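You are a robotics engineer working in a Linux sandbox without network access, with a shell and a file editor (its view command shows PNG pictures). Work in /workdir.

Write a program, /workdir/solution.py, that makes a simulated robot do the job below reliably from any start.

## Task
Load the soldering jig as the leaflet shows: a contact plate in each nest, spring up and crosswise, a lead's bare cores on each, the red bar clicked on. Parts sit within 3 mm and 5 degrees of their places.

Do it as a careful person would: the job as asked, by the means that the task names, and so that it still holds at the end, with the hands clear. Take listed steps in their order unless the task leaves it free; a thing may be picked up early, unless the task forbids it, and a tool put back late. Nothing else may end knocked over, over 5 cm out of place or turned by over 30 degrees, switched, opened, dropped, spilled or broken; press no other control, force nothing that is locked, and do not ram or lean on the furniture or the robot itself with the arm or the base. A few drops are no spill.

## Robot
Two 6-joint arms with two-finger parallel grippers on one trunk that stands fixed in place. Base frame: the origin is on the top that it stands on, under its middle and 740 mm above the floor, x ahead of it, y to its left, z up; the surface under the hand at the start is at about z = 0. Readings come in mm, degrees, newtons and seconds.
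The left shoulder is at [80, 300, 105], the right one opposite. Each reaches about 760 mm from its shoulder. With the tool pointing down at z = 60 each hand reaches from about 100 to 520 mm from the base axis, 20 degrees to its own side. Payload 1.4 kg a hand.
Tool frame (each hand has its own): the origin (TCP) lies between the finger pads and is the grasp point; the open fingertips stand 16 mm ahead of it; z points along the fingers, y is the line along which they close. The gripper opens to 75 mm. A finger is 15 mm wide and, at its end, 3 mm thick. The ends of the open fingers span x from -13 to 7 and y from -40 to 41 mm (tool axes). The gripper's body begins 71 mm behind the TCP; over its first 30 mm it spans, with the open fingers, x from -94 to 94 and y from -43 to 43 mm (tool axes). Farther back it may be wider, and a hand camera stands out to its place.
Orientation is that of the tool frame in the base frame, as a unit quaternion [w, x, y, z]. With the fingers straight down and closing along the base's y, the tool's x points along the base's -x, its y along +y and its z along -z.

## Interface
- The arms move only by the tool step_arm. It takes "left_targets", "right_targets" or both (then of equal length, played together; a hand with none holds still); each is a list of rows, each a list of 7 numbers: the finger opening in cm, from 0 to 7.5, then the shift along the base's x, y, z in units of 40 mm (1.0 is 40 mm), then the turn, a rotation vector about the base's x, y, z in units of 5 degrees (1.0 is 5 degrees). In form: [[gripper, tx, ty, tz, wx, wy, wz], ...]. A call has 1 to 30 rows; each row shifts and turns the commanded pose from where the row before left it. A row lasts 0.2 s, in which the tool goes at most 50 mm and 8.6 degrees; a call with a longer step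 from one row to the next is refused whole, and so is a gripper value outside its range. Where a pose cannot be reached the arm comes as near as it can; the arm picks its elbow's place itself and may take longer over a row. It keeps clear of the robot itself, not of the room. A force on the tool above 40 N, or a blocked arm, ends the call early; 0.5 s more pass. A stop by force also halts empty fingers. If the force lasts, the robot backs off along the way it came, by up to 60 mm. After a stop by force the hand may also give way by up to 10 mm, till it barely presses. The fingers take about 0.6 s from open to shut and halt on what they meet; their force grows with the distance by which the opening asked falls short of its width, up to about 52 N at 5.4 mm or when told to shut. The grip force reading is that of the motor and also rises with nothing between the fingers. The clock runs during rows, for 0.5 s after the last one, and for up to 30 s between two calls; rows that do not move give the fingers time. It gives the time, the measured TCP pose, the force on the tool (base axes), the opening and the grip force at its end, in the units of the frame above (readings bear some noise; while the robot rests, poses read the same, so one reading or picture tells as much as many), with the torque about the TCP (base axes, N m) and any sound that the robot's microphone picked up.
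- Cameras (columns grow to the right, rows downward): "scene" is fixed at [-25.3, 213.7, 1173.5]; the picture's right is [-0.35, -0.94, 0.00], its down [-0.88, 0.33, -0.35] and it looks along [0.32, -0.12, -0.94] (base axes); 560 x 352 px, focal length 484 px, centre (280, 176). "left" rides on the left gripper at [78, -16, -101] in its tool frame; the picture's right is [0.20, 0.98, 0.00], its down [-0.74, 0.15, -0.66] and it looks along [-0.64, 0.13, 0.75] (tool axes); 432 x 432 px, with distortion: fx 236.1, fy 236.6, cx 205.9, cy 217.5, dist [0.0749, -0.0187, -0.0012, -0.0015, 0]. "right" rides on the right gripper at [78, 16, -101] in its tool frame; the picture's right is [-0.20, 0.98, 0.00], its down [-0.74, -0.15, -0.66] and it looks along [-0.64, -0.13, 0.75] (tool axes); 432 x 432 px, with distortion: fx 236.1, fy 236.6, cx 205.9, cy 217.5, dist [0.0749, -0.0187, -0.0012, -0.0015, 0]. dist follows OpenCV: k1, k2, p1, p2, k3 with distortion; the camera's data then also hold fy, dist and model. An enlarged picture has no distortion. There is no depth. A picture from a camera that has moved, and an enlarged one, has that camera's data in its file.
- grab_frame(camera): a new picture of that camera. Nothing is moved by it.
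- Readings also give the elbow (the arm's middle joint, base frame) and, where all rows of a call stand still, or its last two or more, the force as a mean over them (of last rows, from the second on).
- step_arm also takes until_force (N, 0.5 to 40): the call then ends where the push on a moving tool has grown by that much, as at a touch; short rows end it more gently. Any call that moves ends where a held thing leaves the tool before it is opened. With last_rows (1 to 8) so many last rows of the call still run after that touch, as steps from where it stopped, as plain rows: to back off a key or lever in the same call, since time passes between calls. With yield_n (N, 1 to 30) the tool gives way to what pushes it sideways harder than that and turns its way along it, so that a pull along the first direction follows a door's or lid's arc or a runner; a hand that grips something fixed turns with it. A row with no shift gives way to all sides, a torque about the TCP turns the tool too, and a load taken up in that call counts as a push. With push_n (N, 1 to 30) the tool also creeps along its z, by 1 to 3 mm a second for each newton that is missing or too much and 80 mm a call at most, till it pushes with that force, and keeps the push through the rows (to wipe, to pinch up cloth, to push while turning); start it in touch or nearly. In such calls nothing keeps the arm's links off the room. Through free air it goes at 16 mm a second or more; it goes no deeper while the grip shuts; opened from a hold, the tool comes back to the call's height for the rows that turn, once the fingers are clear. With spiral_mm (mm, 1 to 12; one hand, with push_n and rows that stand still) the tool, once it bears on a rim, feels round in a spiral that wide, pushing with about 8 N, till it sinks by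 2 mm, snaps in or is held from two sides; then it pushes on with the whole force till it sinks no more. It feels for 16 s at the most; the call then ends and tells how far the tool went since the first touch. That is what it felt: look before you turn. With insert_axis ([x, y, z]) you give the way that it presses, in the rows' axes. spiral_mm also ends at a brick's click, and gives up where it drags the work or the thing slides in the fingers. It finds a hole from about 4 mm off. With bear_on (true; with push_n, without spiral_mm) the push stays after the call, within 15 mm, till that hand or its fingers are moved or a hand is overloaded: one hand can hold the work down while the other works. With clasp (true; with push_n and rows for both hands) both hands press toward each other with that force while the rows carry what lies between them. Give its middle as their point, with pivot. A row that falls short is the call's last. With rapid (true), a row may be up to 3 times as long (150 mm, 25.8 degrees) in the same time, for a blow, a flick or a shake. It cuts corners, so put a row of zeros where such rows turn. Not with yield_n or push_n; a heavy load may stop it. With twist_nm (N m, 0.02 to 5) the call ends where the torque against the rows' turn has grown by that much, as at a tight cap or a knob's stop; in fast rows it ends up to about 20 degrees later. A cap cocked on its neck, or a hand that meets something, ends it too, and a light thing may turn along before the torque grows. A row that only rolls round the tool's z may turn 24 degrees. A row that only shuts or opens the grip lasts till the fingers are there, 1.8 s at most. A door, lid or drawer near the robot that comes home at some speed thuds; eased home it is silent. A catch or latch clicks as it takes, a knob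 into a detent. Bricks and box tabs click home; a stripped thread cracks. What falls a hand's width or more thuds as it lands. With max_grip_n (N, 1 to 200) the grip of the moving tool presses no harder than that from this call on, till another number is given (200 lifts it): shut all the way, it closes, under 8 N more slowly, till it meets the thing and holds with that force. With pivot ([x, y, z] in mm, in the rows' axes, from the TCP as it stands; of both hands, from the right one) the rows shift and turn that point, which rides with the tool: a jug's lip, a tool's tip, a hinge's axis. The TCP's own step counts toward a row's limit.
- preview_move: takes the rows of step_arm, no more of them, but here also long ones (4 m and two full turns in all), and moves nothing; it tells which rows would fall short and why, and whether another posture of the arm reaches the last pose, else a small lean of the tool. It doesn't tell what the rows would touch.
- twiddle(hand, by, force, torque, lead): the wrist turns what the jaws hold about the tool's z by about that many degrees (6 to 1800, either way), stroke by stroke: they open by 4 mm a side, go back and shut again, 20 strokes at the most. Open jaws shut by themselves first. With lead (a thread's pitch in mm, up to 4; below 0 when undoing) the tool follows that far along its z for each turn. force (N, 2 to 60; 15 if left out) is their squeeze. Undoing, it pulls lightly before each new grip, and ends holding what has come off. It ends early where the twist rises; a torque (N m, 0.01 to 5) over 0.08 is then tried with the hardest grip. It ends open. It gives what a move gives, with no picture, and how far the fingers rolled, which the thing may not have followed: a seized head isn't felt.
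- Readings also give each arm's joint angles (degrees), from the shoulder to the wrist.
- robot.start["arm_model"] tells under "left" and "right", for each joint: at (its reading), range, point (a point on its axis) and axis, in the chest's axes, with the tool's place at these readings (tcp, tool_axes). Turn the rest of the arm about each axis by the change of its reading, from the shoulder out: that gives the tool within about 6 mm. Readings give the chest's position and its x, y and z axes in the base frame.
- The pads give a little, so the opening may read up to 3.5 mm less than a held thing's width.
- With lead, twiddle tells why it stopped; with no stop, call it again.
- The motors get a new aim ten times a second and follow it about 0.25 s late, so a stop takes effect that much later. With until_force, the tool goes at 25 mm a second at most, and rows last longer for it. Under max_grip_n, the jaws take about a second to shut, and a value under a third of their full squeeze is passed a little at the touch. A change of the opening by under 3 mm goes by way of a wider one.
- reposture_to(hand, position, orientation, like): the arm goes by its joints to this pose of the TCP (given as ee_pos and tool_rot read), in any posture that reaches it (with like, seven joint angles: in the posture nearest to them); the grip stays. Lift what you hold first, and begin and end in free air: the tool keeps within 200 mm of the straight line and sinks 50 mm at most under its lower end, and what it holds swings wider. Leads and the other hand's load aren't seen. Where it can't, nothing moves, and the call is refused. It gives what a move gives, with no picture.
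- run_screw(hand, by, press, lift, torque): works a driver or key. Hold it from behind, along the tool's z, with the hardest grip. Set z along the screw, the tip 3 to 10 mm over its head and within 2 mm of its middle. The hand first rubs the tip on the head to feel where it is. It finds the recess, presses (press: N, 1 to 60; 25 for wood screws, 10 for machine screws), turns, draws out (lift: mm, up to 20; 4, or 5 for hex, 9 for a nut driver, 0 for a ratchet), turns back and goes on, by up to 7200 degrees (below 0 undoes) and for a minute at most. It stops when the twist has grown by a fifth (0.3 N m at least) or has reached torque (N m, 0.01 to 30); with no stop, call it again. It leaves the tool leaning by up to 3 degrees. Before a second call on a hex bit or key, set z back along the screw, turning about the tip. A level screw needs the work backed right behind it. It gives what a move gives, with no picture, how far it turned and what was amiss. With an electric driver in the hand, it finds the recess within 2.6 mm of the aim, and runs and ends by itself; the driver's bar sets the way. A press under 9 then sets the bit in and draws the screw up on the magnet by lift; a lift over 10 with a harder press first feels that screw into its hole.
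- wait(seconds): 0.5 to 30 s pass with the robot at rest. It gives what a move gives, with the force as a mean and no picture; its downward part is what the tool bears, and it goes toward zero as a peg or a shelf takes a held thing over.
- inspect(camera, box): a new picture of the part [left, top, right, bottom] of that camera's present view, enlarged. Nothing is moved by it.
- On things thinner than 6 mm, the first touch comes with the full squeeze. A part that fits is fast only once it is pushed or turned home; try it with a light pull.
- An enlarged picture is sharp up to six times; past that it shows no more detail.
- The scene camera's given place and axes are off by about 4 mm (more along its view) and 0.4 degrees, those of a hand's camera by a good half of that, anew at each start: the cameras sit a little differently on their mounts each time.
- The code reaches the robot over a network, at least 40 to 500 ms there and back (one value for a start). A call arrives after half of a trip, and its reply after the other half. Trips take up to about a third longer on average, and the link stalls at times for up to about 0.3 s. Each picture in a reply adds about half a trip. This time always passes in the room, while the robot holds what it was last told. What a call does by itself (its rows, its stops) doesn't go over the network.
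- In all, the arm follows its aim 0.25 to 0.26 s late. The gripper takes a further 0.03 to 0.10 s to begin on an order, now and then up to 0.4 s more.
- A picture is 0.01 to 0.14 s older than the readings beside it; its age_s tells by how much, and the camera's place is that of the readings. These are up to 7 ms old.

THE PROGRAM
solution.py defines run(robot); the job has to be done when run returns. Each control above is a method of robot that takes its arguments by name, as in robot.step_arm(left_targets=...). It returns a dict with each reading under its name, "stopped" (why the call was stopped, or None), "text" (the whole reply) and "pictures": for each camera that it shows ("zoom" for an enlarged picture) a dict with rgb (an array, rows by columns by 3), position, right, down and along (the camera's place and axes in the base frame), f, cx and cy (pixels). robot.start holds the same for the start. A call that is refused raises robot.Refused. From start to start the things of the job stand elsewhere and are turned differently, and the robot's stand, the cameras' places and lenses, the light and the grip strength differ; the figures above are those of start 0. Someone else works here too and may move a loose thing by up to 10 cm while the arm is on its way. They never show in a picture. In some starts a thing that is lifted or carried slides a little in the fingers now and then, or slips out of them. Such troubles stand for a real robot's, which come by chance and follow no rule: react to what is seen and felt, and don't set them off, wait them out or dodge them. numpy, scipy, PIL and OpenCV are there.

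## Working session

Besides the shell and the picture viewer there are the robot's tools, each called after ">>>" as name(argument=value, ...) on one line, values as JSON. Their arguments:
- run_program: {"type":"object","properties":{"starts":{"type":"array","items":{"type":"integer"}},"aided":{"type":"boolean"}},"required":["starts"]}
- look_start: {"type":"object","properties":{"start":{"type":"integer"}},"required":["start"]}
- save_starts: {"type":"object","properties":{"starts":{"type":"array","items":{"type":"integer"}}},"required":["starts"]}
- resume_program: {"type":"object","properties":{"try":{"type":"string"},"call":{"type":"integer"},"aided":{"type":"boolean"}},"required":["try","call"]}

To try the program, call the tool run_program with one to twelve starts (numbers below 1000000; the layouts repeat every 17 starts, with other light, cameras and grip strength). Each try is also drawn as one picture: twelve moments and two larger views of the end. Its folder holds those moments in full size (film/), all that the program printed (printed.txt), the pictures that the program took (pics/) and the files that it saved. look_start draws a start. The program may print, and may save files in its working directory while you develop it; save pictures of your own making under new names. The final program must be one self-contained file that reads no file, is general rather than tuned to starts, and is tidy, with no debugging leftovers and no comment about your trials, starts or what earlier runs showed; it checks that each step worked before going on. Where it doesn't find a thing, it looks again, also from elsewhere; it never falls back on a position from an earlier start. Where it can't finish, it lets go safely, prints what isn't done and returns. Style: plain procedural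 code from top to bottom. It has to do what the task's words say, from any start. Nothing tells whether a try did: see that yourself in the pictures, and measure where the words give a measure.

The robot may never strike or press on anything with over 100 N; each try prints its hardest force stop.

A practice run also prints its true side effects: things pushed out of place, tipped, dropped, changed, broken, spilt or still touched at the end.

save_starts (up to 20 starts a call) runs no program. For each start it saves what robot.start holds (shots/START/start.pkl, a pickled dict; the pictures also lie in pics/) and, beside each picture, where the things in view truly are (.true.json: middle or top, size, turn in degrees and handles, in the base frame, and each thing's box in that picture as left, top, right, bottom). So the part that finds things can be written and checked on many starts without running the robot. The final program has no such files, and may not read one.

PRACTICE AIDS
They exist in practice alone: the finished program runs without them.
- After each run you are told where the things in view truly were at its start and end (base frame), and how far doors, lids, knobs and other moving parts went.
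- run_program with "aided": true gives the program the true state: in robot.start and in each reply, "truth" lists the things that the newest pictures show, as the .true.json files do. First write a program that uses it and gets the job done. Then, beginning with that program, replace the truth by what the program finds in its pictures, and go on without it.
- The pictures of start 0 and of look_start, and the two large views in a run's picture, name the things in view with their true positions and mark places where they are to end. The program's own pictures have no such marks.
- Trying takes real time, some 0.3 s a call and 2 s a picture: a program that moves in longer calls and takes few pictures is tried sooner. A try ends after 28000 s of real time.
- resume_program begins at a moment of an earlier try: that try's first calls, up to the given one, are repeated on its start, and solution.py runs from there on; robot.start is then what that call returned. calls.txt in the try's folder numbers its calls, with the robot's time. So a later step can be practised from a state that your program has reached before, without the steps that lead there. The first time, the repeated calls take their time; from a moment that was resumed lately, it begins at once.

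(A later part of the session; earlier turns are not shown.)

View /workdir/tmp/m.png

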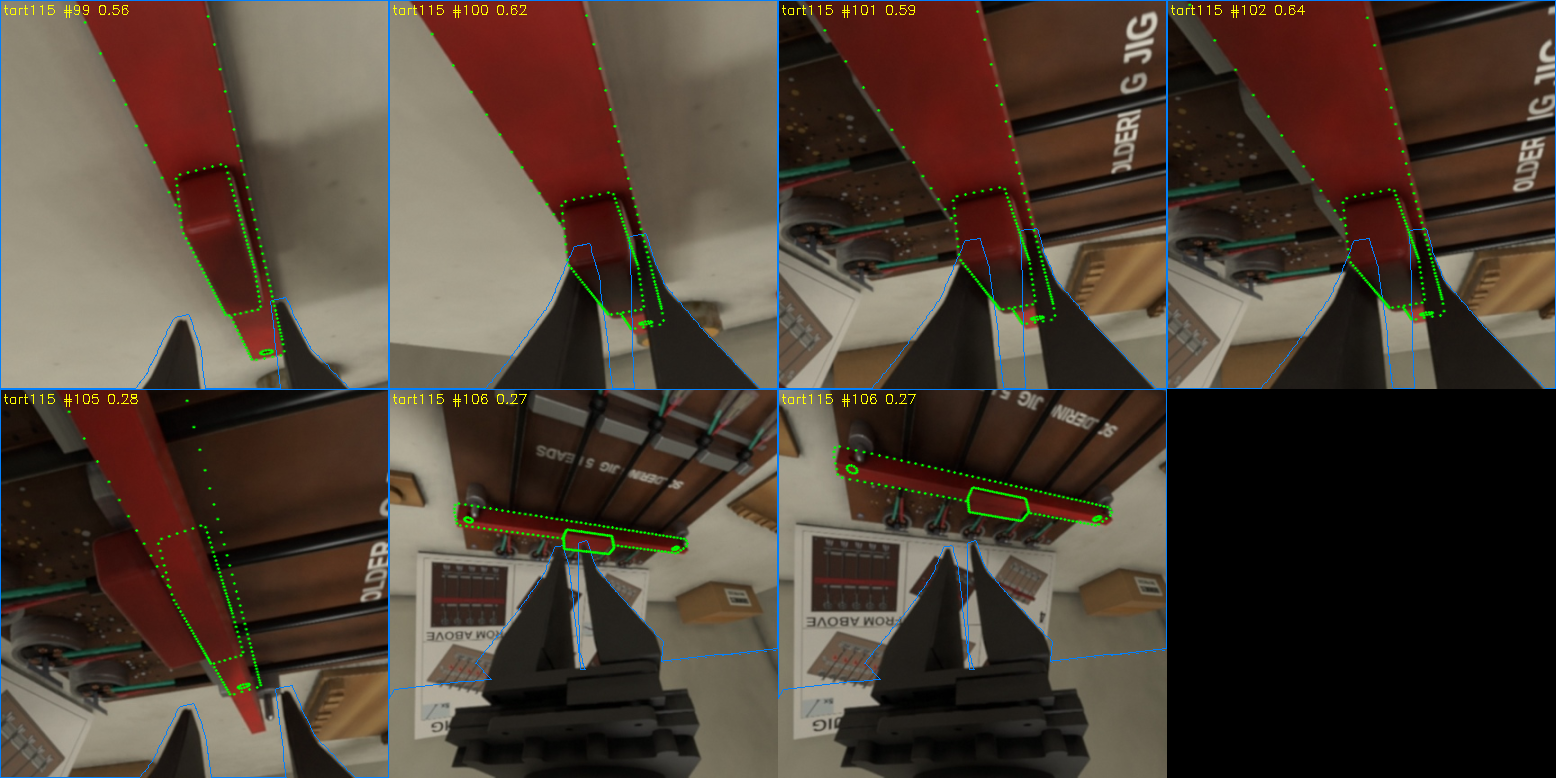

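```bash
cd /workdir && grep -v -E 'align|option|checkpoint|at grasp' runs/028_start111/log.txt | awk '/plan lead left None/{f=1} /LOADED/{f=0} f' | sed 's/ moved \[[^]]*\]//' | cut -c1-260 | head -90
```

```text
377 687 plan lead left None [-166.3 -222.8    6.5] tilt 1 [109.4  -0.   11.3 -15.7  -0.  179.3] 16
379 703 sight lead #67 at [-26.6 184.6  12.1] yaw -150 tilt 1 share 0.71/66 TRUE [278.0, 391.0, 15.0] y120.0 t1
383 713 shut 4.80
383 713 rock
386 718 lifted 4.80 [2.7 0.2 0. ]
387 718 sight lead #68 at [-22.7 187.6  38.6] yaw -150 tilt 0 share 0.72/45 TRUE [282.0, 393.0, 39.0] y120.0 t1
389 723 sight lead #69 at [-165.4 -222.4   43.4] yaw 101 tilt 2 share 0.77/44 TRUE [195.0, 112.0, 39.0] y11.0 t2
393 729 sight lead #70 at [-165.2 -222.     7.7] yaw 101 tilt 1 share 0.64/68 TRUE [195.0, 114.0, 5.0] y11.0 t1
393 729 left [1.1 0.8 1.2 0.  0.2 0.3]
393 729 plan lead right None [-179.6 -249.5    6.5] tilt 1 [ 54.4   0.   11.5  -0.2 -10.    0. ] 16
398 753 examine lead #71 at [-168.8 -219.8   10.6] yaw 100 tilt 2 share 0.64/291 TRUE [195.0, 114.0, 5.0] y11.0 t1
400 756 sight lead #72 at [-166.7 -219.6   10.3] yaw 101 tilt 2 share 0.69/97 TRUE [195.0, 114.0, 5.0] y11.0 t1
402 761 shut 4.80
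403 762 lifted 4.80 [ 0.1 -1.2 -0.3]
404 762 sight lead #73 at [-167.5 -218.4   39.2] yaw 101 tilt 2 share 0.68/70 TRUE [195.0, 114.0, 34.0] y11.0 t1
406 768 sight lead #74 at [-181.3 -248.1   45.1] yaw -46 tilt 2 share 0.67/70 TRUE [253.0, -56.0, 42.0] y-136.0 t2
410 774 sight lead #75 at [-181.9 -250.1    9. ] yaw -47 tilt 2 share 0.69/97 TRUE [252.0, -58.0, 5.0] y-136.0 t1
410 774 left [-2.3 -0.6  2.5 -0.   0.6  0.3]
410 774 plan lead left 1 [-92.8 -50.   29. ] tilt 0 [46.5 -0.1 10.7  0.3 -0.  -0. ] 16
415 787 examine lead #76 at [-181.4 -253.2   14.7] yaw -47 tilt 0 share 0.76/332 TRUE [252.0, -58.0, 5.0] y-136.0 t1
417 792 sight lead #77 at [-184.9 -263.9   14.8] yaw -47 tilt 0 share 0.30/79 TRUE [200.0, -19.0, 5.0] y-137.0 t8
421 797 examine lead #78 at [ -98.5 -355.9    2.8] yaw 133 tilt 150 share 0.15/327 TRUE [200.0, -19.0, 5.0] y-137.0 t8
425 802 examine lead #79 at [-100.9 -354.6    7.7] yaw 133 tilt 150 share 0.19/336 TRUE [200.0, -19.0, 5.0] y-137.0 t8
429 812 examine lead #80 at [-24.8 465.6  11.2] yaw 139 tilt 1 share 0.92/334 TRUE [287.0, 765.0, 5.0] y49.0 t1
429 812 plan lead left 1 [-92.8 -50.   29. ] tilt 0 [ 61.4  -0.   11.8   0.  -20.   -0. ] 12
431 829 sight lead #81 at [-12.  475.7  10.9] yaw 134 tilt 0 share 0.33/87 TRUE [297.0, 777.0, 5.0] y44.0 t1
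435 835 examine lead #82 at [-20.6 473.5  11.6] yaw 133 tilt 0 share 0.66/336 TRUE [298.0, 779.0, 5.0] y43.0 t7
435 835 plan lead left None [-130.7  298.4    6.5] tilt 1 [ 50.8   0.   11.6  -0.1 -28.    0. ] 16
437 851 sight lead #83 at [ -9.2 477.2  10.4] yaw 134 tilt 1 share 0.21/83 TRUE [298.0, 778.0, 5.0] y43.0 t1
441 857 examine lead #84 at [-22.  472.5  12.4] yaw 132 tilt 1 share 0.91/334 TRUE [297.0, 778.0, 5.0] y43.0 t5
441 857 plan lead left None [-122.3  271.2    6.5] tilt 1 [ 50.8  -0.   11.6   0.1 -28.   -0. ] 16
443 872 sight lead #85 at [-23.9 484.8  15.7] yaw 133 tilt 2 share 0.60/87 TRUE [298.0, 778.0, 5.0] y43.0 t1
447 883 shut 4.70
448 884 lifted 4.70 [ -6.5 -10.1  -1.3]
449 884 sight lead #86 at [ -7.  504.7  25.7] yaw 133 tilt 6 share 0.57/73 TRUE [308.0, 793.0, 5.0] y43.0 t4
450 888    ! stopped in row 13 (left hand): the arm was blocked; the commanded pose is now the measured one [] None
451 889    ! None ['heard: thud'] thud
452 890    ! None ['left hand out of reach, approached as far as the arm can: row 1 (row 1: joint 3, 4 at its end (1 is at the shoulder); short by 22.0 mm and 1.0 degrees)'] None
453 890 sight lead #87 at [-18.5 437.4  30.9] yaw 106 tilt 10 share 0.13/102 TRUE [376.0, 785.0, 5.0] y19.0 t4
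453 890 left [ 85.2 158.8  23.8  -7.2   3.5   4.2]
454 892    ! None ['left hand out of reach, approached as far as the arm can: row 1 (row 1: joint 3, 4 at its end (1 is at the shoulder); short by 35.0 mm and 2.0 degrees)'] None
455 897    ! stopped in row 18 (left hand): the arm was blocked; the commanded pose is now the measured one [] None
508 974 spotted b[-198 -478   12]0.59 l[  4 548   4]0.89 l[-170 -278    4]0.88 l[ -2 520  20]0.60 l[-92   4  28]0.46
513 991 examine lead #88 at [-97.   99.   30.2] yaw -90 tilt 1 share 0.16/334 TRUE [366.0, 250.0, 27.0] y-90.0 t0
517 996 examine lead #89 at [ -95.9 -101.6   25.4] yaw 90 tilt 120 share 0.16/332 TRUE [366.0, 250.0, 27.0] y-90.0 t0
521 1006 examine lead #90 at [ 24.7 459.9  15.1] yaw 109 tilt 1 share 0.75/336 TRUE [376.0, 785.0, 5.0] y19.0 t4
521 1006 plan lead left None [-139.3  279.3    6.5] tilt 1 [ 49.5  -0.   11.2   0.  -35.   -0. ] 16
523 1024 sight lead #91 at [ 37.5 465.7  15.1] yaw 110 tilt 0 share 0.34/123 TRUE [376.0, 785.0, 5.0] y19.0 t4
527 1029 examine lead #92 at [ 30.9 472.1  28.9] yaw 108 tilt 0 share 0.25/299 TRUE [376.0, 785.0, 5.0] y19.0 t4
531 1035 examine lead #93 at [ 25.5 461.5  13.8] yaw 109 tilt 1 share 0.76/336 TRUE [376.0, 785.0, 5.0] y19.0 t4
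531 1035 plan lead left None [-174.6  321.     6.5] tilt 1 [ 39.5  -0.   11.2   0.  -35.   -0. ] 16
533 1049 sight lead #94 at [ 27.6 469.5  15.3] yaw 110 tilt 3 share 0.57/103 TRUE [376.0, 785.0, 5.0] y19.0 t4
537 1059    ! None ["left hand out of reach, approached as far as the arm can: row 1 (row 1: the arm can't take that pose from this posture; short by 7.0 mm and 0.0 degrees)"] None
541 1064 examine lead #95 at [ 26.6 454.4  -4.3] yaw 110 tilt 0 share 0.27/338 TRUE [375.0, 784.0, 5.0] y19.0 t8
545 1070 examine lead #96 at [ 24.1 461.4  12.7] yaw 109 tilt 0 share 0.73/332 TRUE [375.0, 784.0, 5.0] y19.0 t8
545 1070 plan lead left None [-134.6  269.8    6.5] tilt 1 [ 49.5  -0.   11.2   0.  -35.   -0. ] 16
547 1086 sight lead #97 at [ 30.1 470.   19.6] yaw 110 tilt 4 share 0.56/92 TRUE [376.0, 785.0, 5.0] y19.0 t3
551 1097 shut 4.80
552 1098    ! stopped in row 2 (left hand): the arm was blocked; the commanded pose is now the measured one [] None
552 1098 lifted 4.80 [-2.4 -2.9  3.2]
553 1098 sight lead #98 at [ 30.8 469.1  18.8] yaw 111 tilt 2 share 0.51/70 TRUE [371.0, 782.0, 5.0] y20.0 t4
555 1101 sight lead #99 at [-135.4  269.3   42.6] yaw 103 tilt 1 share 0.66/69 TRUE [256.0, 637.0, 97.0] y12.0 t14
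559 1107 sight lead #100 at [-135.7  271.4    9.9] yaw 102 tilt 2 share 0.63/107 TRUE [224.0, 597.0, 5.0] y12.0 t1
559 1107 left [-1.1  1.6  3.4 -0.3 -0.   0.1]
559 1107 plan lead left 1 [-92.8 -50.   29. ] tilt 0 [58.6  0.  11.3 -0.  10.  -0. ] 16
561 1112 sight lead #101 at [-137.1  270.7    9.9] yaw 102 tilt 2 share 0.67/86 TRUE [224.0, 597.0, 5.0] y12.0 t1
563 1117 shut 4.80
564 1118 lifted 4.80 [-0.3  0.1 -1.1]
565 1118 sight lead #102 at [-137.   273.    36.4] yaw 103 tilt 1 share 0.65/72 TRUE [223.0, 600.0, 31.0] y13.0 t1
568 1122 sight lead #103 at [-92.8 -51.9  61. ] yaw 0 tilt 1 share 0.60/72 TRUE [366.0, 198.0, 61.0] y-90.0 t1
570 1126 hover [-1.  -0.2 -0.9 -0.1  0.2  0. ]
575 1134 sight lead #104 at [-92.5 -50.   28.6] yaw 0 tilt 0 share 0.52/72 TRUE [366.0, 200.0, 28.0] y-90.0 t0
575 1134 down [ 0.4 -0.3  1. ] [ 0.3 -0.  -0.4 -0.   0.3  0. ]
579 1137 sight lead #105 at [-92.4 -50.   28.4] yaw -0 tilt 0 share 0.57/87 TRUE [366.0, 200.0, 27.0] y-90.0 t0
579 1137 left [ 0.4 -0.  -0.6 -0.   0.3 -0.1]
582 1141 confirm lead #106 at [-92.7 -50.1  28.9] yaw 0 tilt 0 share 0.53/70 TRUE [366.0, 200.0, 27.0] y-90.0 t0
586 1148 examine lead #107 at [-233.9 -209.2    7.1] yaw -47 tilt 0 share 0.98/332 TRUE [200.0, -19.0, 5.0] y-137.0 t8
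586 1148 plan lead left 0 [ -92.8 -100.    29. ] tilt 0 [69.6 -0.  11.4  0.  20.   0. ] 12
588 1156 sight lead #108 at [-234.  -210.2    7.1] yaw -47 tilt 1 share 0.67/85 TRUE [200.0, -19.0, 5.0] y-137.0 t8
592 1166 shut 5.00
593 1168 lifted 5.00 [ 0.  -0.7 -1.3]
594 1168 sight lead #109 at [-233.5 -213.    29.3] yaw -47 tilt 1 share 0.66/76 TRUE [200.0, -22.0, 25.0] y-137.0 t4
597 1170 sight lead #110 at [-92.  -97.   63.2] yaw -1 tilt 1 share 0.68/76 TRUE [368.0, 152.0, 65.0] y-91.0 t3
599 1174 hover [-2.   1.2  0.5  0.1  0.4 -0.1]
601 1177 hover [ 0.3  0.2  0.1  0.1 -0.1 -0.1]
606 1185 sight lead #111 at [-93.1 -99.4  27.4] yaw -0 tilt 0 share 0.61/72 TRUE [366.0, 150.0, 28.0] y-90.0 t3
606 1185 down [ 0.8  0.1 -0.5] [-0.3  0.6 -1.6  0.2  0.1 -0.3]
610 1188 sight lead #112 at [-93.1 -99.7  27.2] yaw -0 tilt 0 share 0.63/85 TRUE [366.0, 150.0, 27.0] y-90.0 t0
610 1188 left [-0.3  0.3 -1.8  0.2 -0.  -0.2]
613 1193 confirm lead #113 at [ -92.5 -100.1   28.8] yaw 0 tilt 1 share 0.56/72 TRUE [366.0, 150.0, 27.0] y-90.0 t0
```

```bash
cd /workdir; wc -l src/*.py; ls
```

```text
  323 src/p1_base.py
   67 src/p2_view.py
  189 src/p3_fit.py
  119 src/p4_shapes.py
  174 src/p5_move.py
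  227 src/p6_find.py
  156 src/p7_parts.py
  244 src/p8_kinds.py
  255 src/p9_handle.py
  123 src/pa_main.py
 1877 total
dev
pics
runs
shots
solution.py
src
start0
tmp
```

```bash
cd /workdir; cat src/p1_base.py src/p5_move.py
```

```text
"""Load the soldering jig: five contact plates, five leads, then the red clamp bar.

Lengths are in mm, angles in degrees, poses are 4 x 4 matrices. All places are given in the
jig's frame: the origin on the table under its middle, x toward the nests, z up. The hand
cameras measure everything against the jig, which also corrects the arms' own readings.
"""
import contextlib
import itertools
import re
from types import SimpleNamespace

import cv2
import numpy as np
from scipy import fft
from scipy.linalg import block_diag
from scipy.ndimage import gaussian_filter1d
from scipy.spatial import KDTree
from scipy.spatial.transform import Rotation

# The jig.
BASE_HALF, BASE_TOP = (142.5, 155.0), 12.0
LANES = (-100.0, -50.0, 0.0, 50.0, 100.0)
NEST_X, NEST_RADIUS, NEST_TOP, NEST_FLOOR = 118.3, 17.3, 26.1, 22.0
COMB_X, COMB_TOP = (42.7, -83.8), 36.3
RAIL_X, RAIL_TOP = -100.8, 25.3
POST_X, POST_Y, POST_TOP, PIN_TOP = 21.8, 134.1, 31.7, 50.0

# The hand. A finger's sections are: z, its two ends in x, its thickness (tool frame).
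TIP_Z, WIDE_OPEN = 16.0, 75.0
FINGER = np.array([(16, -4.8, 5.9, 2.6), (0, -18.5, 7.7, 4), (-15, -28, 8.8, 6),
                   (-36, -42, 10.3, 13.2), (-62, -60, 12, 24)])
WRIST = (-44, 0, -166)
TUCKED = np.array([0.0, -3, 105, 70, 90, 0])                 # joints with the hand drawn in
FRICTION = np.array([0.32, 0.84, 0.54, 0.30, 0.31, 0.30])   # how far each joint trails its aim
PICTURE = 432
HOVER = 28.0                                                # the hand's height for a last look

# The part of the table that is mapped, and the size of a map's cell.
MAP_RANGE, CELL = ((-440, 400), (-760, 760)), 2.0
TABLE_EDGE, BOARD_TOP = -700.0, 18.0

RANDOM = np.random.default_rng(0)


def altered(record, **changes):
    """A copy of a record with some of its fields changed."""
    return SimpleNamespace(**{**vars(record), **changes})


# ---------------------------------------------------------------------------------------------
# Geometry

def pose(shift=(0, 0, 0), turn=(0, 0, 0)):
    """Pose, or array of poses, from a shift and a rotation vector."""
    shift, turn = np.broadcast_arrays(np.asarray(shift, float), np.asarray(turn, float))
    result = np.zeros(shift.shape[:-1] + (4, 4))
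    rotation = Rotation.from_rotvec(np.radians(turn).reshape(-1, 3)).as_matrix()
    result[..., :3, :3] = rotation.reshape(shift.shape[:-1] + (3, 3))
    result[..., :3, 3] = shift
    result[..., 3, 3] = 1
    return result


def frame(axes, origin):
    """Pose from its three axes and its origin."""
    result = pose(origin)
    result[:3, :3] = Rotation.from_matrix(np.transpose(axes)).as_matrix()
    return result


def inverse(T):
    return np.linalg.inv(T)


def carry(T, points):
    """Points of a pose's own frame in the outer frame."""
    return np.asarray(points, float) @ np.swapaxes(T[..., :3, :3], -1, -2) + T[..., None, :3, 3]


def difference(T, start):
    """Shift and rotation vector, in outer axes, that lead from start to T."""
    rotation = T[..., :3, :3] @ np.swapaxes(start[..., :3, :3], -1, -2)
    turn = Rotation.from_matrix(rotation.reshape(-1, 3, 3)).as_rotvec(degrees=True)
    shift = T[..., :3, 3] - start[..., :3, 3]
    return np.concatenate([shift, turn.reshape(shift.shape)], -1)


def nudged(T, change):
    """The pose shifted, and turned about its own origin, in outer axes."""
    change = np.asarray(change, float)
    result = pose(turn=change[..., 3:]) @ T
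    result[..., :3, 3] = T[..., :3, 3] + change[..., :3]
    return result


def point_of(T, point):
    return carry(T, [point])[0]


def raised(T, height):
    return pose((0, 0, height)) @ T


def unit(vector):
    return vector / np.linalg.norm(vector, axis=-1, keepdims=True)


def level_distance(points, others):
    return np.linalg.norm((points - others)[..., :2], axis=-1)


def bearing_of(vector):
    return np.degrees(np.arctan2(vector[..., 1], vector[..., 0]))


def yaw_of(T):
    return bearing_of(T[..., :3, 0])


def tilt_of(T):
    return np.degrees(np.arccos(np.clip(T[..., 2, 2], -1, 1)))


def roll_of(T):
    return np.degrees(np.arctan2(T[..., 2, 1], T[..., 2, 2]))


def rolled(T, angle):
    """The pose turned about its own x axis."""
    return T @ pose(turn=np.multiply.outer(angle, (1, 0, 0)))


def wrapped(angle):
    return (angle + 180) % 360 - 180


def hand_pose(point, yaw=0.0, pitch=0.0):
    """Tool pose, fingers down. Its camera looks along yaw; pitch leans the fingers that way."""
    return pose(point, (0, 0, yaw)) @ pose(turn=(0, 180 - pitch, 0))


# ---------------------------------------------------------------------------------------------
# The arms

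# What makes the true pose differ from the readings, and how large each part may be:
# the arm's place beside the jig, joint offsets, the hand's seat, sag, and play in the joints.
ERROR_SIZE = np.array([14, 10, 4, 0.3, 0.6, 2.5] + [0.01, 0.7, 1.0, 2.5, 1.5, 3.5]
                      + [1.5, 1.5, 1.5, 0.25, 0.25, 0.5] + [0.01, 0.3, 0.4, 0.5, 0.5, 0.01]
                      + [0.04, 0.03, 0.03, 0.03, 0.04, 0.04])
ERROR_MEAN = np.array([0, 0, 0, 0, -0.4] + [0.0] * 19 + [0.07, 0, 0, 0.02, 0.03, 0.02])


def new_arm(robot, side, sounds):
    """Everything known about one arm: its chain of joints, its state and its corrections.

    q are its joint angles and slack the side of their play that they rest on. errors are learnt
    once and for all, fix holds only where the hand stands. grip is the pose of the held part
    in the tool frame.
    """
    start = robot.start
    model = start["arm_model"][side]
    joints = [i for i, axis in enumerate(model["axis"]) if any(axis)]
    chest = frame(start["chest axes"], start["chest position"])
    axes = unit(np.array(model["axis"])[joints]) @ chest[:3, :3].T
    points = carry(chest, np.array(model["point"])[joints])
    screws = np.zeros((6, 4, 4))
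    screws[:, :3, :3] = np.cross(np.eye(3), axes[:, None])
    screws[:, :3, 3] = np.cross(points, axes)
    zero = np.array(model["at"])[joints]
    arm = SimpleNamespace(
        robot=robot, side=side, outward=1 if side == "left" else -1, joints=joints, axes=axes,
        points=points, screws=screws, zero=zero, limits=np.array(model["range"])[joints].T,
        tool=chest @ frame(model["tool_axes"], model["tcp"]), base=pose((-350, 0, 0)),
        fix=np.eye(4), errors=ERROR_MEAN.copy(), doubt=np.eye(len(ERROR_SIZE)), sightings=[],
        q=zero, slack=np.zeros(6), trim=np.zeros(6), settlings=0,
        opening=WIDE_OPEN, held=None, grasp=None, grip=None, sounds=sounds)
    take_readings(arm, start)
    arm.aim, arm.aim_q = arm.read, arm.q
    lens = start["pictures"][side]
    arm.lens, arm.mount = lens, inverse(arm.read) @ camera_pose(lens)
    arm.camera = arm.mount
    return arm


def camera_pose(picture):
    return frame([picture["right"], picture["down"], picture["along"]], picture["position"])


def chain(arm, q):
    """Tool pose in the robot's frame as the motors see it, with the joints' axes and places."""
    angles = np.radians(q - arm.zero)[..., None, None]
    T = np.broadcast_to(np.eye(4), np.shape(q)[:-1] + (4, 4))
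    axes, points = [], []
    for j, screw in enumerate(arm.screws):
        axes.append(T[..., :3, :3] @ arm.axes[j])
        points.append(T[..., :3, :3] @ arm.points[j] + T[..., :3, 3])
        angle = angles[..., j, :, :]
        T = T @ (np.eye(4) + np.sin(angle) * screw + (1 - np.cos(angle)) * (screw @ screw))
    return T @ arm.tool, np.stack(axes, -2), np.stack(points, -2)


def true_chain(arm, q, slack=0.0, errors=None):
    """Like chain, but where the tool truly is, in the jig's frame."""
    errors = arm.errors if errors is None else errors
    place, offset, seat, sag, play = np.split(errors, 5, -1)
    T, axes, points = chain(arm, q)
    hand = T[..., :3, 3] - 44 * T[..., :3, 0] - 100 * T[..., :3, 2]
    moment = np.zeros(np.shape(q))
    for mass, beyond in ((points[..., 2, :], 2), (points[..., 3, :], 3), (hand, 5)):
        lever = np.cross(mass[..., None, :] - points, (0, 0, -1))
        moment[..., :beyond] += (lever * axes).sum(-1)[..., :beyond] / 300
    T, axes, points = chain(arm, q + offset + sag * moment + play * slack)
    base = arm.fix @ arm.base @ pose(place[..., :3], place[..., 3:])
    return (base @ T @ pose(seat[..., :3], seat[..., 3:]),
            axes @ np.swapaxes(base[..., :3, :3], -1, -2), carry(base, points))


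def stand(arm):
    """Where the robot stands, as this arm has learnt it."""
    return arm.base @ pose(arm.errors[:3], arm.errors[3:6])


def tool_pose(arm):
    return true_chain(arm, arm.q, arm.slack)[0]


def solve(arm, target, q=None, model=true_chain, rounds=9):
    """Joint angles for tool poses, and whether each pose is in reach with room to spare."""
    if q is None:
        local = inverse(stand(arm)) @ target
        bearing = bearing_of(carry(local, [WRIST])[..., 0, :] - arm.points[0])
        roll = wrapped(bearing_of(local[..., :3, 1]) - 90 - bearing)
        q = np.tile([0.0, 20, 85, 65, 90, 0], target.shape[:-2] + (1,))
        q[..., 0], q[..., 5] = bearing * np.sign(arm.axes[0, 2]), roll * np.sign(arm.axes[5, 2])
    for _ in range(rounds):
        T, axes, points = model(arm, q)
        miss = difference(target, T)
        levers = T[..., None, :3, 3] - points
        motion = np.concatenate([np.radians(np.cross(axes, levers)), axes], -1)
        normal = motion @ np.swapaxes(motion, -1, -2) + 1e-4 * np.eye(6)
        step = np.linalg.solve(normal, motion @ miss[..., None])[..., 0]
        q = q + step / np.maximum(1, np.abs(step).max(-1, keepdims=True) / 25)
    return q, (np.abs(miss).max(-1) < 0.5) & (spare(arm, q) > 2.5)


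def spare(arm, q):
    """How far the joints are from the nearest end of their ranges."""
    return np.minimum(q - arm.limits[0], arm.limits[1] - q).min(-1)


def take_readings(arm, reply):
    w, x, y, z = reply[arm.side + "_tool_rot"]
    arm.read = pose(reply[arm.side + "_ee_pos"],
                    Rotation.from_quat([x, y, z, w]).as_rotvec(degrees=True))
    coarse = np.array(reply[arm.side + "_joint angles"])[arm.joints]
    q = solve(arm, arm.read, coarse, chain, 2)[0]
    arm.slack = np.clip(arm.slack - (q - arm.q) / 0.2, -1, 1)
    arm.q, arm.width = q, reply[arm.side + "_width"]
    listen(arm, reply)


def listen(arm, reply):
    """Keep track of the sounds that the bar makes: it snaps on, or pops off."""
    arm.sounds += re.findall("snap|pop", str(reply.get("heard")))


def send(arm, path, opening=None):
    """Command a list of joint vectors, each a row or more. Returns whether all of it ran."""
    arm.opening = arm.opening if opening is None else opening
    aims, last = [], arm.aim_q
    for q in path:
        between = chain(arm, np.linspace(last, q, 9))[0]
        steps = difference(between[1:], between[:-1])
        size = np.maximum(np.linalg.norm(steps[:, :3], axis=1) / 42,
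                          np.linalg.norm(steps[:, 3:], axis=1) / 7.6).max() * 8
        aims += list(np.linspace(last, q, int(size) + 2)[1:])
        last = q
    for first in range(0, len(aims), 30):
        poses = np.concatenate([[arm.aim], chain(arm, np.array(aims[first:first + 30]))[0]])
        steps = difference(poses[1:], poses[:-1]) / (40, 40, 40, 5, 5, 5)
        rows = [[float(arm.opening) / 10] + step.tolist() for step in steps]
        reply = arm.robot.step_arm(**{arm.side + "_targets": rows})
        take_readings(arm, reply)
        if reply["stopped"] or any("out of reach" in key for key in reply):
            arm.aim, arm.aim_q, arm.trim = arm.read, arm.q, np.zeros(6)
            return False
        arm.aim, arm.aim_q = poses[-1], aims[first:first + 30][-1]
    return True


def tremor(q):
    """A dying tremor about q. It shakes the joints free of their friction, so they settle on q."""
    swing = FRICTION * (1, 1, -1, 1, 1, 1) * RANDOM.choice((-1, 1))
    return [q + swing * (-1) ** k * size for k, size in enumerate(np.linspace(1.6, 0.6, 8))] + [q]


def leading(arm, path):
    """Aims that run ahead of a path of joint vectors by what the joints trail."""
    steps = np.diff([arm.q] + list(path), axis=0)
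    return list(path + FRICTION * np.tanh(steps / 0.15) + arm.trim)


def glide(arm, target, step=15.0, settle=True):
    """Move the tool along a straight line. Returns whether it got there."""
    here = tool_pose(arm)
    change = difference(target, here)
    count = int(max(np.linalg.norm(change[:3]) / step, np.linalg.norm(change[3:]) / 6)) + 1
    poses = nudged(here, np.linspace(0, 1, count + 1)[1:, None] * change)
    path = solve(arm, poses, np.tile(arm.q, (count, 1)))[0]
    if spare(arm, path).min() < 0.5:
        return False
    aims = leading(arm, path) + (tremor(path[-1] + arm.trim) if settle else [])
    done = send(arm, aims)
    if done and settle:
        arm.trim = np.clip(arm.trim + (path[-1] - arm.q) / min(1.5 + arm.settlings, 4), -1.5, 1.5)
        arm.settlings += 1
    return done


def set_fingers(arm, opening):
    """Open or shut the fingers where the hand stands."""
    rows = 2 + int(abs(opening - arm.width) / 25)
    send(arm, [arm.aim_q] * rows, min(opening, WIDE_OPEN))


# ---------------------------------------------------------------------------------------------
# Keeping clear

# Points on the underside of the hand's body and its camera, in the tool frame.
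BODY = np.array([(x, y, z) for y in (-50, -25, 0, 25, 50) for z in (-71, -101)
                 for x in np.linspace(-94, 8, 6)]
                + [(x, y, z) for y in (-37, -12, 12, 37)
                   for x, z in ((94, -87), (62, -115), (110, -105), (35, -120))])

# Routes to choose from, the plainest first. For their five numbers at each end, see arched.
PLAIN_ARCHES = ((0, 0), (0, 4), (0, 8), (0.25, 6), (0, 14), (0.5, 10), (0.3, 20), (1, 8), (1, 22))
ARCHES = np.vstack([
    [[(*arch, ahead, 0, 0)] * 2 for ahead in (0, 0.15, 0.3, 0.5) for arch in PLAIN_ARCHES],
    RANDOM.uniform((-0.5, 3, -0.6, -0.4, -0.6), (1.4, 24, 0.5, 1, 1.3), (150, 2, 5)),
]).clip(0, (1, 24, 1, 1, 1))


def map_points(height, cell=CELL):
    """The points of a level map of the table, rows along x and columns along y."""
    x, y = np.meshgrid(*[np.arange(low, high, cell) for low, high in MAP_RANGE], indexing="ij")
    return np.stack([x, y, np.full(x.shape, float(height))], -1).astype(np.float32)


def map_cells(points):
    """Row and column of the map's cells under some points."""
    return tuple(np.rint((points[..., k] - low) / CELL).clip(0, (high - low) / CELL - 1).astype(int)
                 for k, (low, high) in enumerate(MAP_RANGE))


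def widened(heights, margin):
    size = 2 * int(round(margin / CELL)) + 1
    return cv2.dilate(heights, cv2.getStructuringElement(cv2.MORPH_ELLIPSE, (size, size)))


def fixed_heights():
    """Height map of the jig and of what must be left alone: leaflet, stock and walls."""
    x, y, heights = map_points(0).transpose(2, 0, 1)
    parts = [((abs(x) < BASE_HALF[0]) & (abs(y) < BASE_HALF[1]), BASE_TOP),
             ((abs(x - RAIL_X) < 3) & (abs(y) < 119), RAIL_TOP),
             (np.hypot(x - POST_X, abs(y) - POST_Y) < 10, POST_TOP),
             (np.hypot(x - POST_X, abs(y) - POST_Y) < 4, PIN_TOP),
             ((x > 160) & (abs(y) < 235), np.minimum(10 + 2 * (x - 160), 275)),
             (x > 215, 90), ((x > 345) | (y > 685), 2000)]
    parts += [((abs(x - comb) < 6) & (abs(y) < 119), COMB_TOP) for comb in COMB_X]
    parts += [(np.hypot(x - NEST_X, y - lane) < NEST_RADIUS, NEST_TOP) for lane in LANES]
    for inside, top in parts:
        heights = np.maximum(heights, inside * top)
    return heights.astype(np.float32)


def loose_heights(job, without=None):
    """Height map of the boards and of the parts that lie about."""
    heights = np.zeros_like(job.fixed)
    for thing in job.things:
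        if thing is not without:
            points = carry(thing.pose, thing.kind.points)
            np.maximum.at(heights, map_cells(points), points[:, 2])
    return np.maximum(widened(heights, 3), job.boards)


def obstacles(job, without=None):
    """The height maps against which the fingers, the hand's body and the arm are checked."""
    loose = loose_heights(job, without)
    everything = np.maximum(job.fixed, loose)
    return SimpleNamespace(fixed=job.fixed, loose=loose, everything=everything,
                           close=widened(everything, 4), near=widened(everything, 12), far=job.far)


def finger_points(opening):
    """Points all over both fingers, in the tool frame."""
    levels = np.array([16, 12, 8, 4, 0, -7, -15, -25, -36, -48, -60])
    sections = zip(*[np.interp(-levels, -FINGER[:, 0], column) for column in FINGER.T])
    return np.array([(x, side * (opening / 2 + y), z) for z, back, front, thick in sections
                     for x in np.linspace(back, front, 4) for y in (0, thick) for side in (-1, 1)])


def height_over(heights, points):
    """The least height of the points, along their last axis, over a height map."""
    return (points[..., 2] - heights[map_cells(points)]).min(-1)


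def shoulders(arm):
    """Where the arm's own shoulder and the other one stand."""
    return carry(stand(arm), arm.points[0] * [(1, 1, 1), (1, -1, 1)])


def gaps_round(arm, q, room, points):
    """The room that the wrist and some points of the hand have left at joint angles: over the
    things on the table, and beside the robot's two shoulders and the post between them."""
    T, _, joints = true_chain(arm, q)
    wrist = np.concatenate([joints[..., 3:5, :], carry(T, [(-44, 0, -130)])], -2)
    points, post = carry(T, points), carry(stand(arm), [(20, 0, 0)])
    own, other = shoulders(arm)
    over = np.minimum(height_over(room.near, points), height_over(room.far, wrist) - 40)
    beside = [level_distance(part, centre).min(-1) - margin for part, centre, margin in
              ((points, own, 72), (points, other, 110), (points, post, 67), (wrist, post, 100))]
    return np.array([over, np.min(beside, axis=0)])


def hand_points(arm):
    """Points all over the hand and what it holds, in the tool frame."""
    held = [carry(arm.grip, arm.held.kind.hull)] if arm.held else []
    return np.vstack([BODY, finger_points(arm.opening)[::3]] + held)


def clearance(arm, q, room):
    return gaps_round(arm, q, room, hand_points(arm)).min(0)


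def arched(start, goal, ends):
    """Corners of routes between two sets of joint angles. For each end of a route, ends tells how
    far the arm folds and lifts there, then how far it swings toward straight ahead, and which part
    of the way its shoulder and its wrist turn."""
    fold, lift, ahead, swing, roll = np.moveaxis(ends[..., None], -2, 0)
    q, joint = np.array([start, goal]), np.eye(6)
    aloft = q + fold * (TUCKED - q) * (0, 1, 1, 1, 1, 0) - lift * joint[1]
    turned = aloft + (q[::-1] - q) * (swing * joint[0] + roll * joint[5])
    turned *= 1 - ahead * joint[0]
    corners = start, aloft[:, 0], turned[:, 0], turned[:, 1], aloft[:, 1], goal
    return np.stack(np.broadcast_arrays(*corners), 1)


def rate_routes(arm, routes, room):
    """By how much each route falls short of a comfortable gap, as a negative number; infinite
    if it is not safe. Near its ends a route may be as tight as the ends themselves are."""
    legs = np.abs(np.diff(routes, axis=1) * (1, 1, 1, 1, 1, 0.5)).max((0, 2))
    dense = np.concatenate([np.linspace(routes[:, k], routes[:, k + 1], int(leg / 3.5) + 2, axis=1)
                            for k, leg in enumerate(legs)], 1)
    gaps = gaps_round(arm, dense, room, hand_points(arm)).clip(-40)
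    places = true_chain(arm, dense)[0][..., :3, 3]
    wanted = np.minimum(*[gaps[..., [end]] + np.linalg.norm(places - places[:, [end]], axis=-1) / 4
                          for end in (0, -1)])
    over, beside = (gaps - np.minimum(wanted, np.reshape((25, 5), (2, 1, 1)))).min(-1)
    safe = (gaps[0] > np.minimum(wanted[0] - 6, 10)).all(1) & (beside > -18)
    safe &= spare(arm, routes[:, 1:-1]).min(1) > 0
    return np.where(safe, np.minimum(over, beside).clip(max=-2), -np.inf)


def find_route(arm, goal, room):
    """The corners of a low route to joint angles that stays clear, or None if there is none."""
    routes, ratings = arched(arm.q, goal, ARCHES), []
    while len(ratings) < len(routes) and max(ratings, default=-np.inf) < -12:
        ratings += list(rate_routes(arm, routes[len(ratings):][:9], room))
    route = routes[np.argmax(ratings)]
    corners = [q for last, q in zip(route, route[1:-1]) if np.abs(q - last).max() > 0.1]
    return corners + [goal] if max(ratings) > -np.inf else None


def travel(job, arm, goal):
    """Go to joint angles by a clear route. Returns whether the arm got there."""
    route = find_route(arm, goal, obstacles(job, arm.held))
    if route is None:
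        note("NO ROUTE", arm.side, arm.q, goal, bool(arm.held))
        return False
    arm.fix, arm.trim, arm.settlings = np.eye(4), np.array([0, -0.2, 0, 0, 0, 0]), 0
    return send(arm, leading(arm, route) + [goal])


def park(job, arm):
    """Draw the hand in and turn the arm outward, clear of the work."""
    outward = 50 * arm.outward * np.sign(arm.axes[0, 2])
    goal = TUCKED + (outward, 0, 0, 0, 0, 0)
    for _ in range(3):
        if np.abs(arm.q - goal).max() > 5:
            travel(job, arm, goal)


def take_turn(job, arm):
    """Make way for one arm: only one is over the work at a time."""
    for other in job.arms:
        if other is not arm:
            park(job, other)
```

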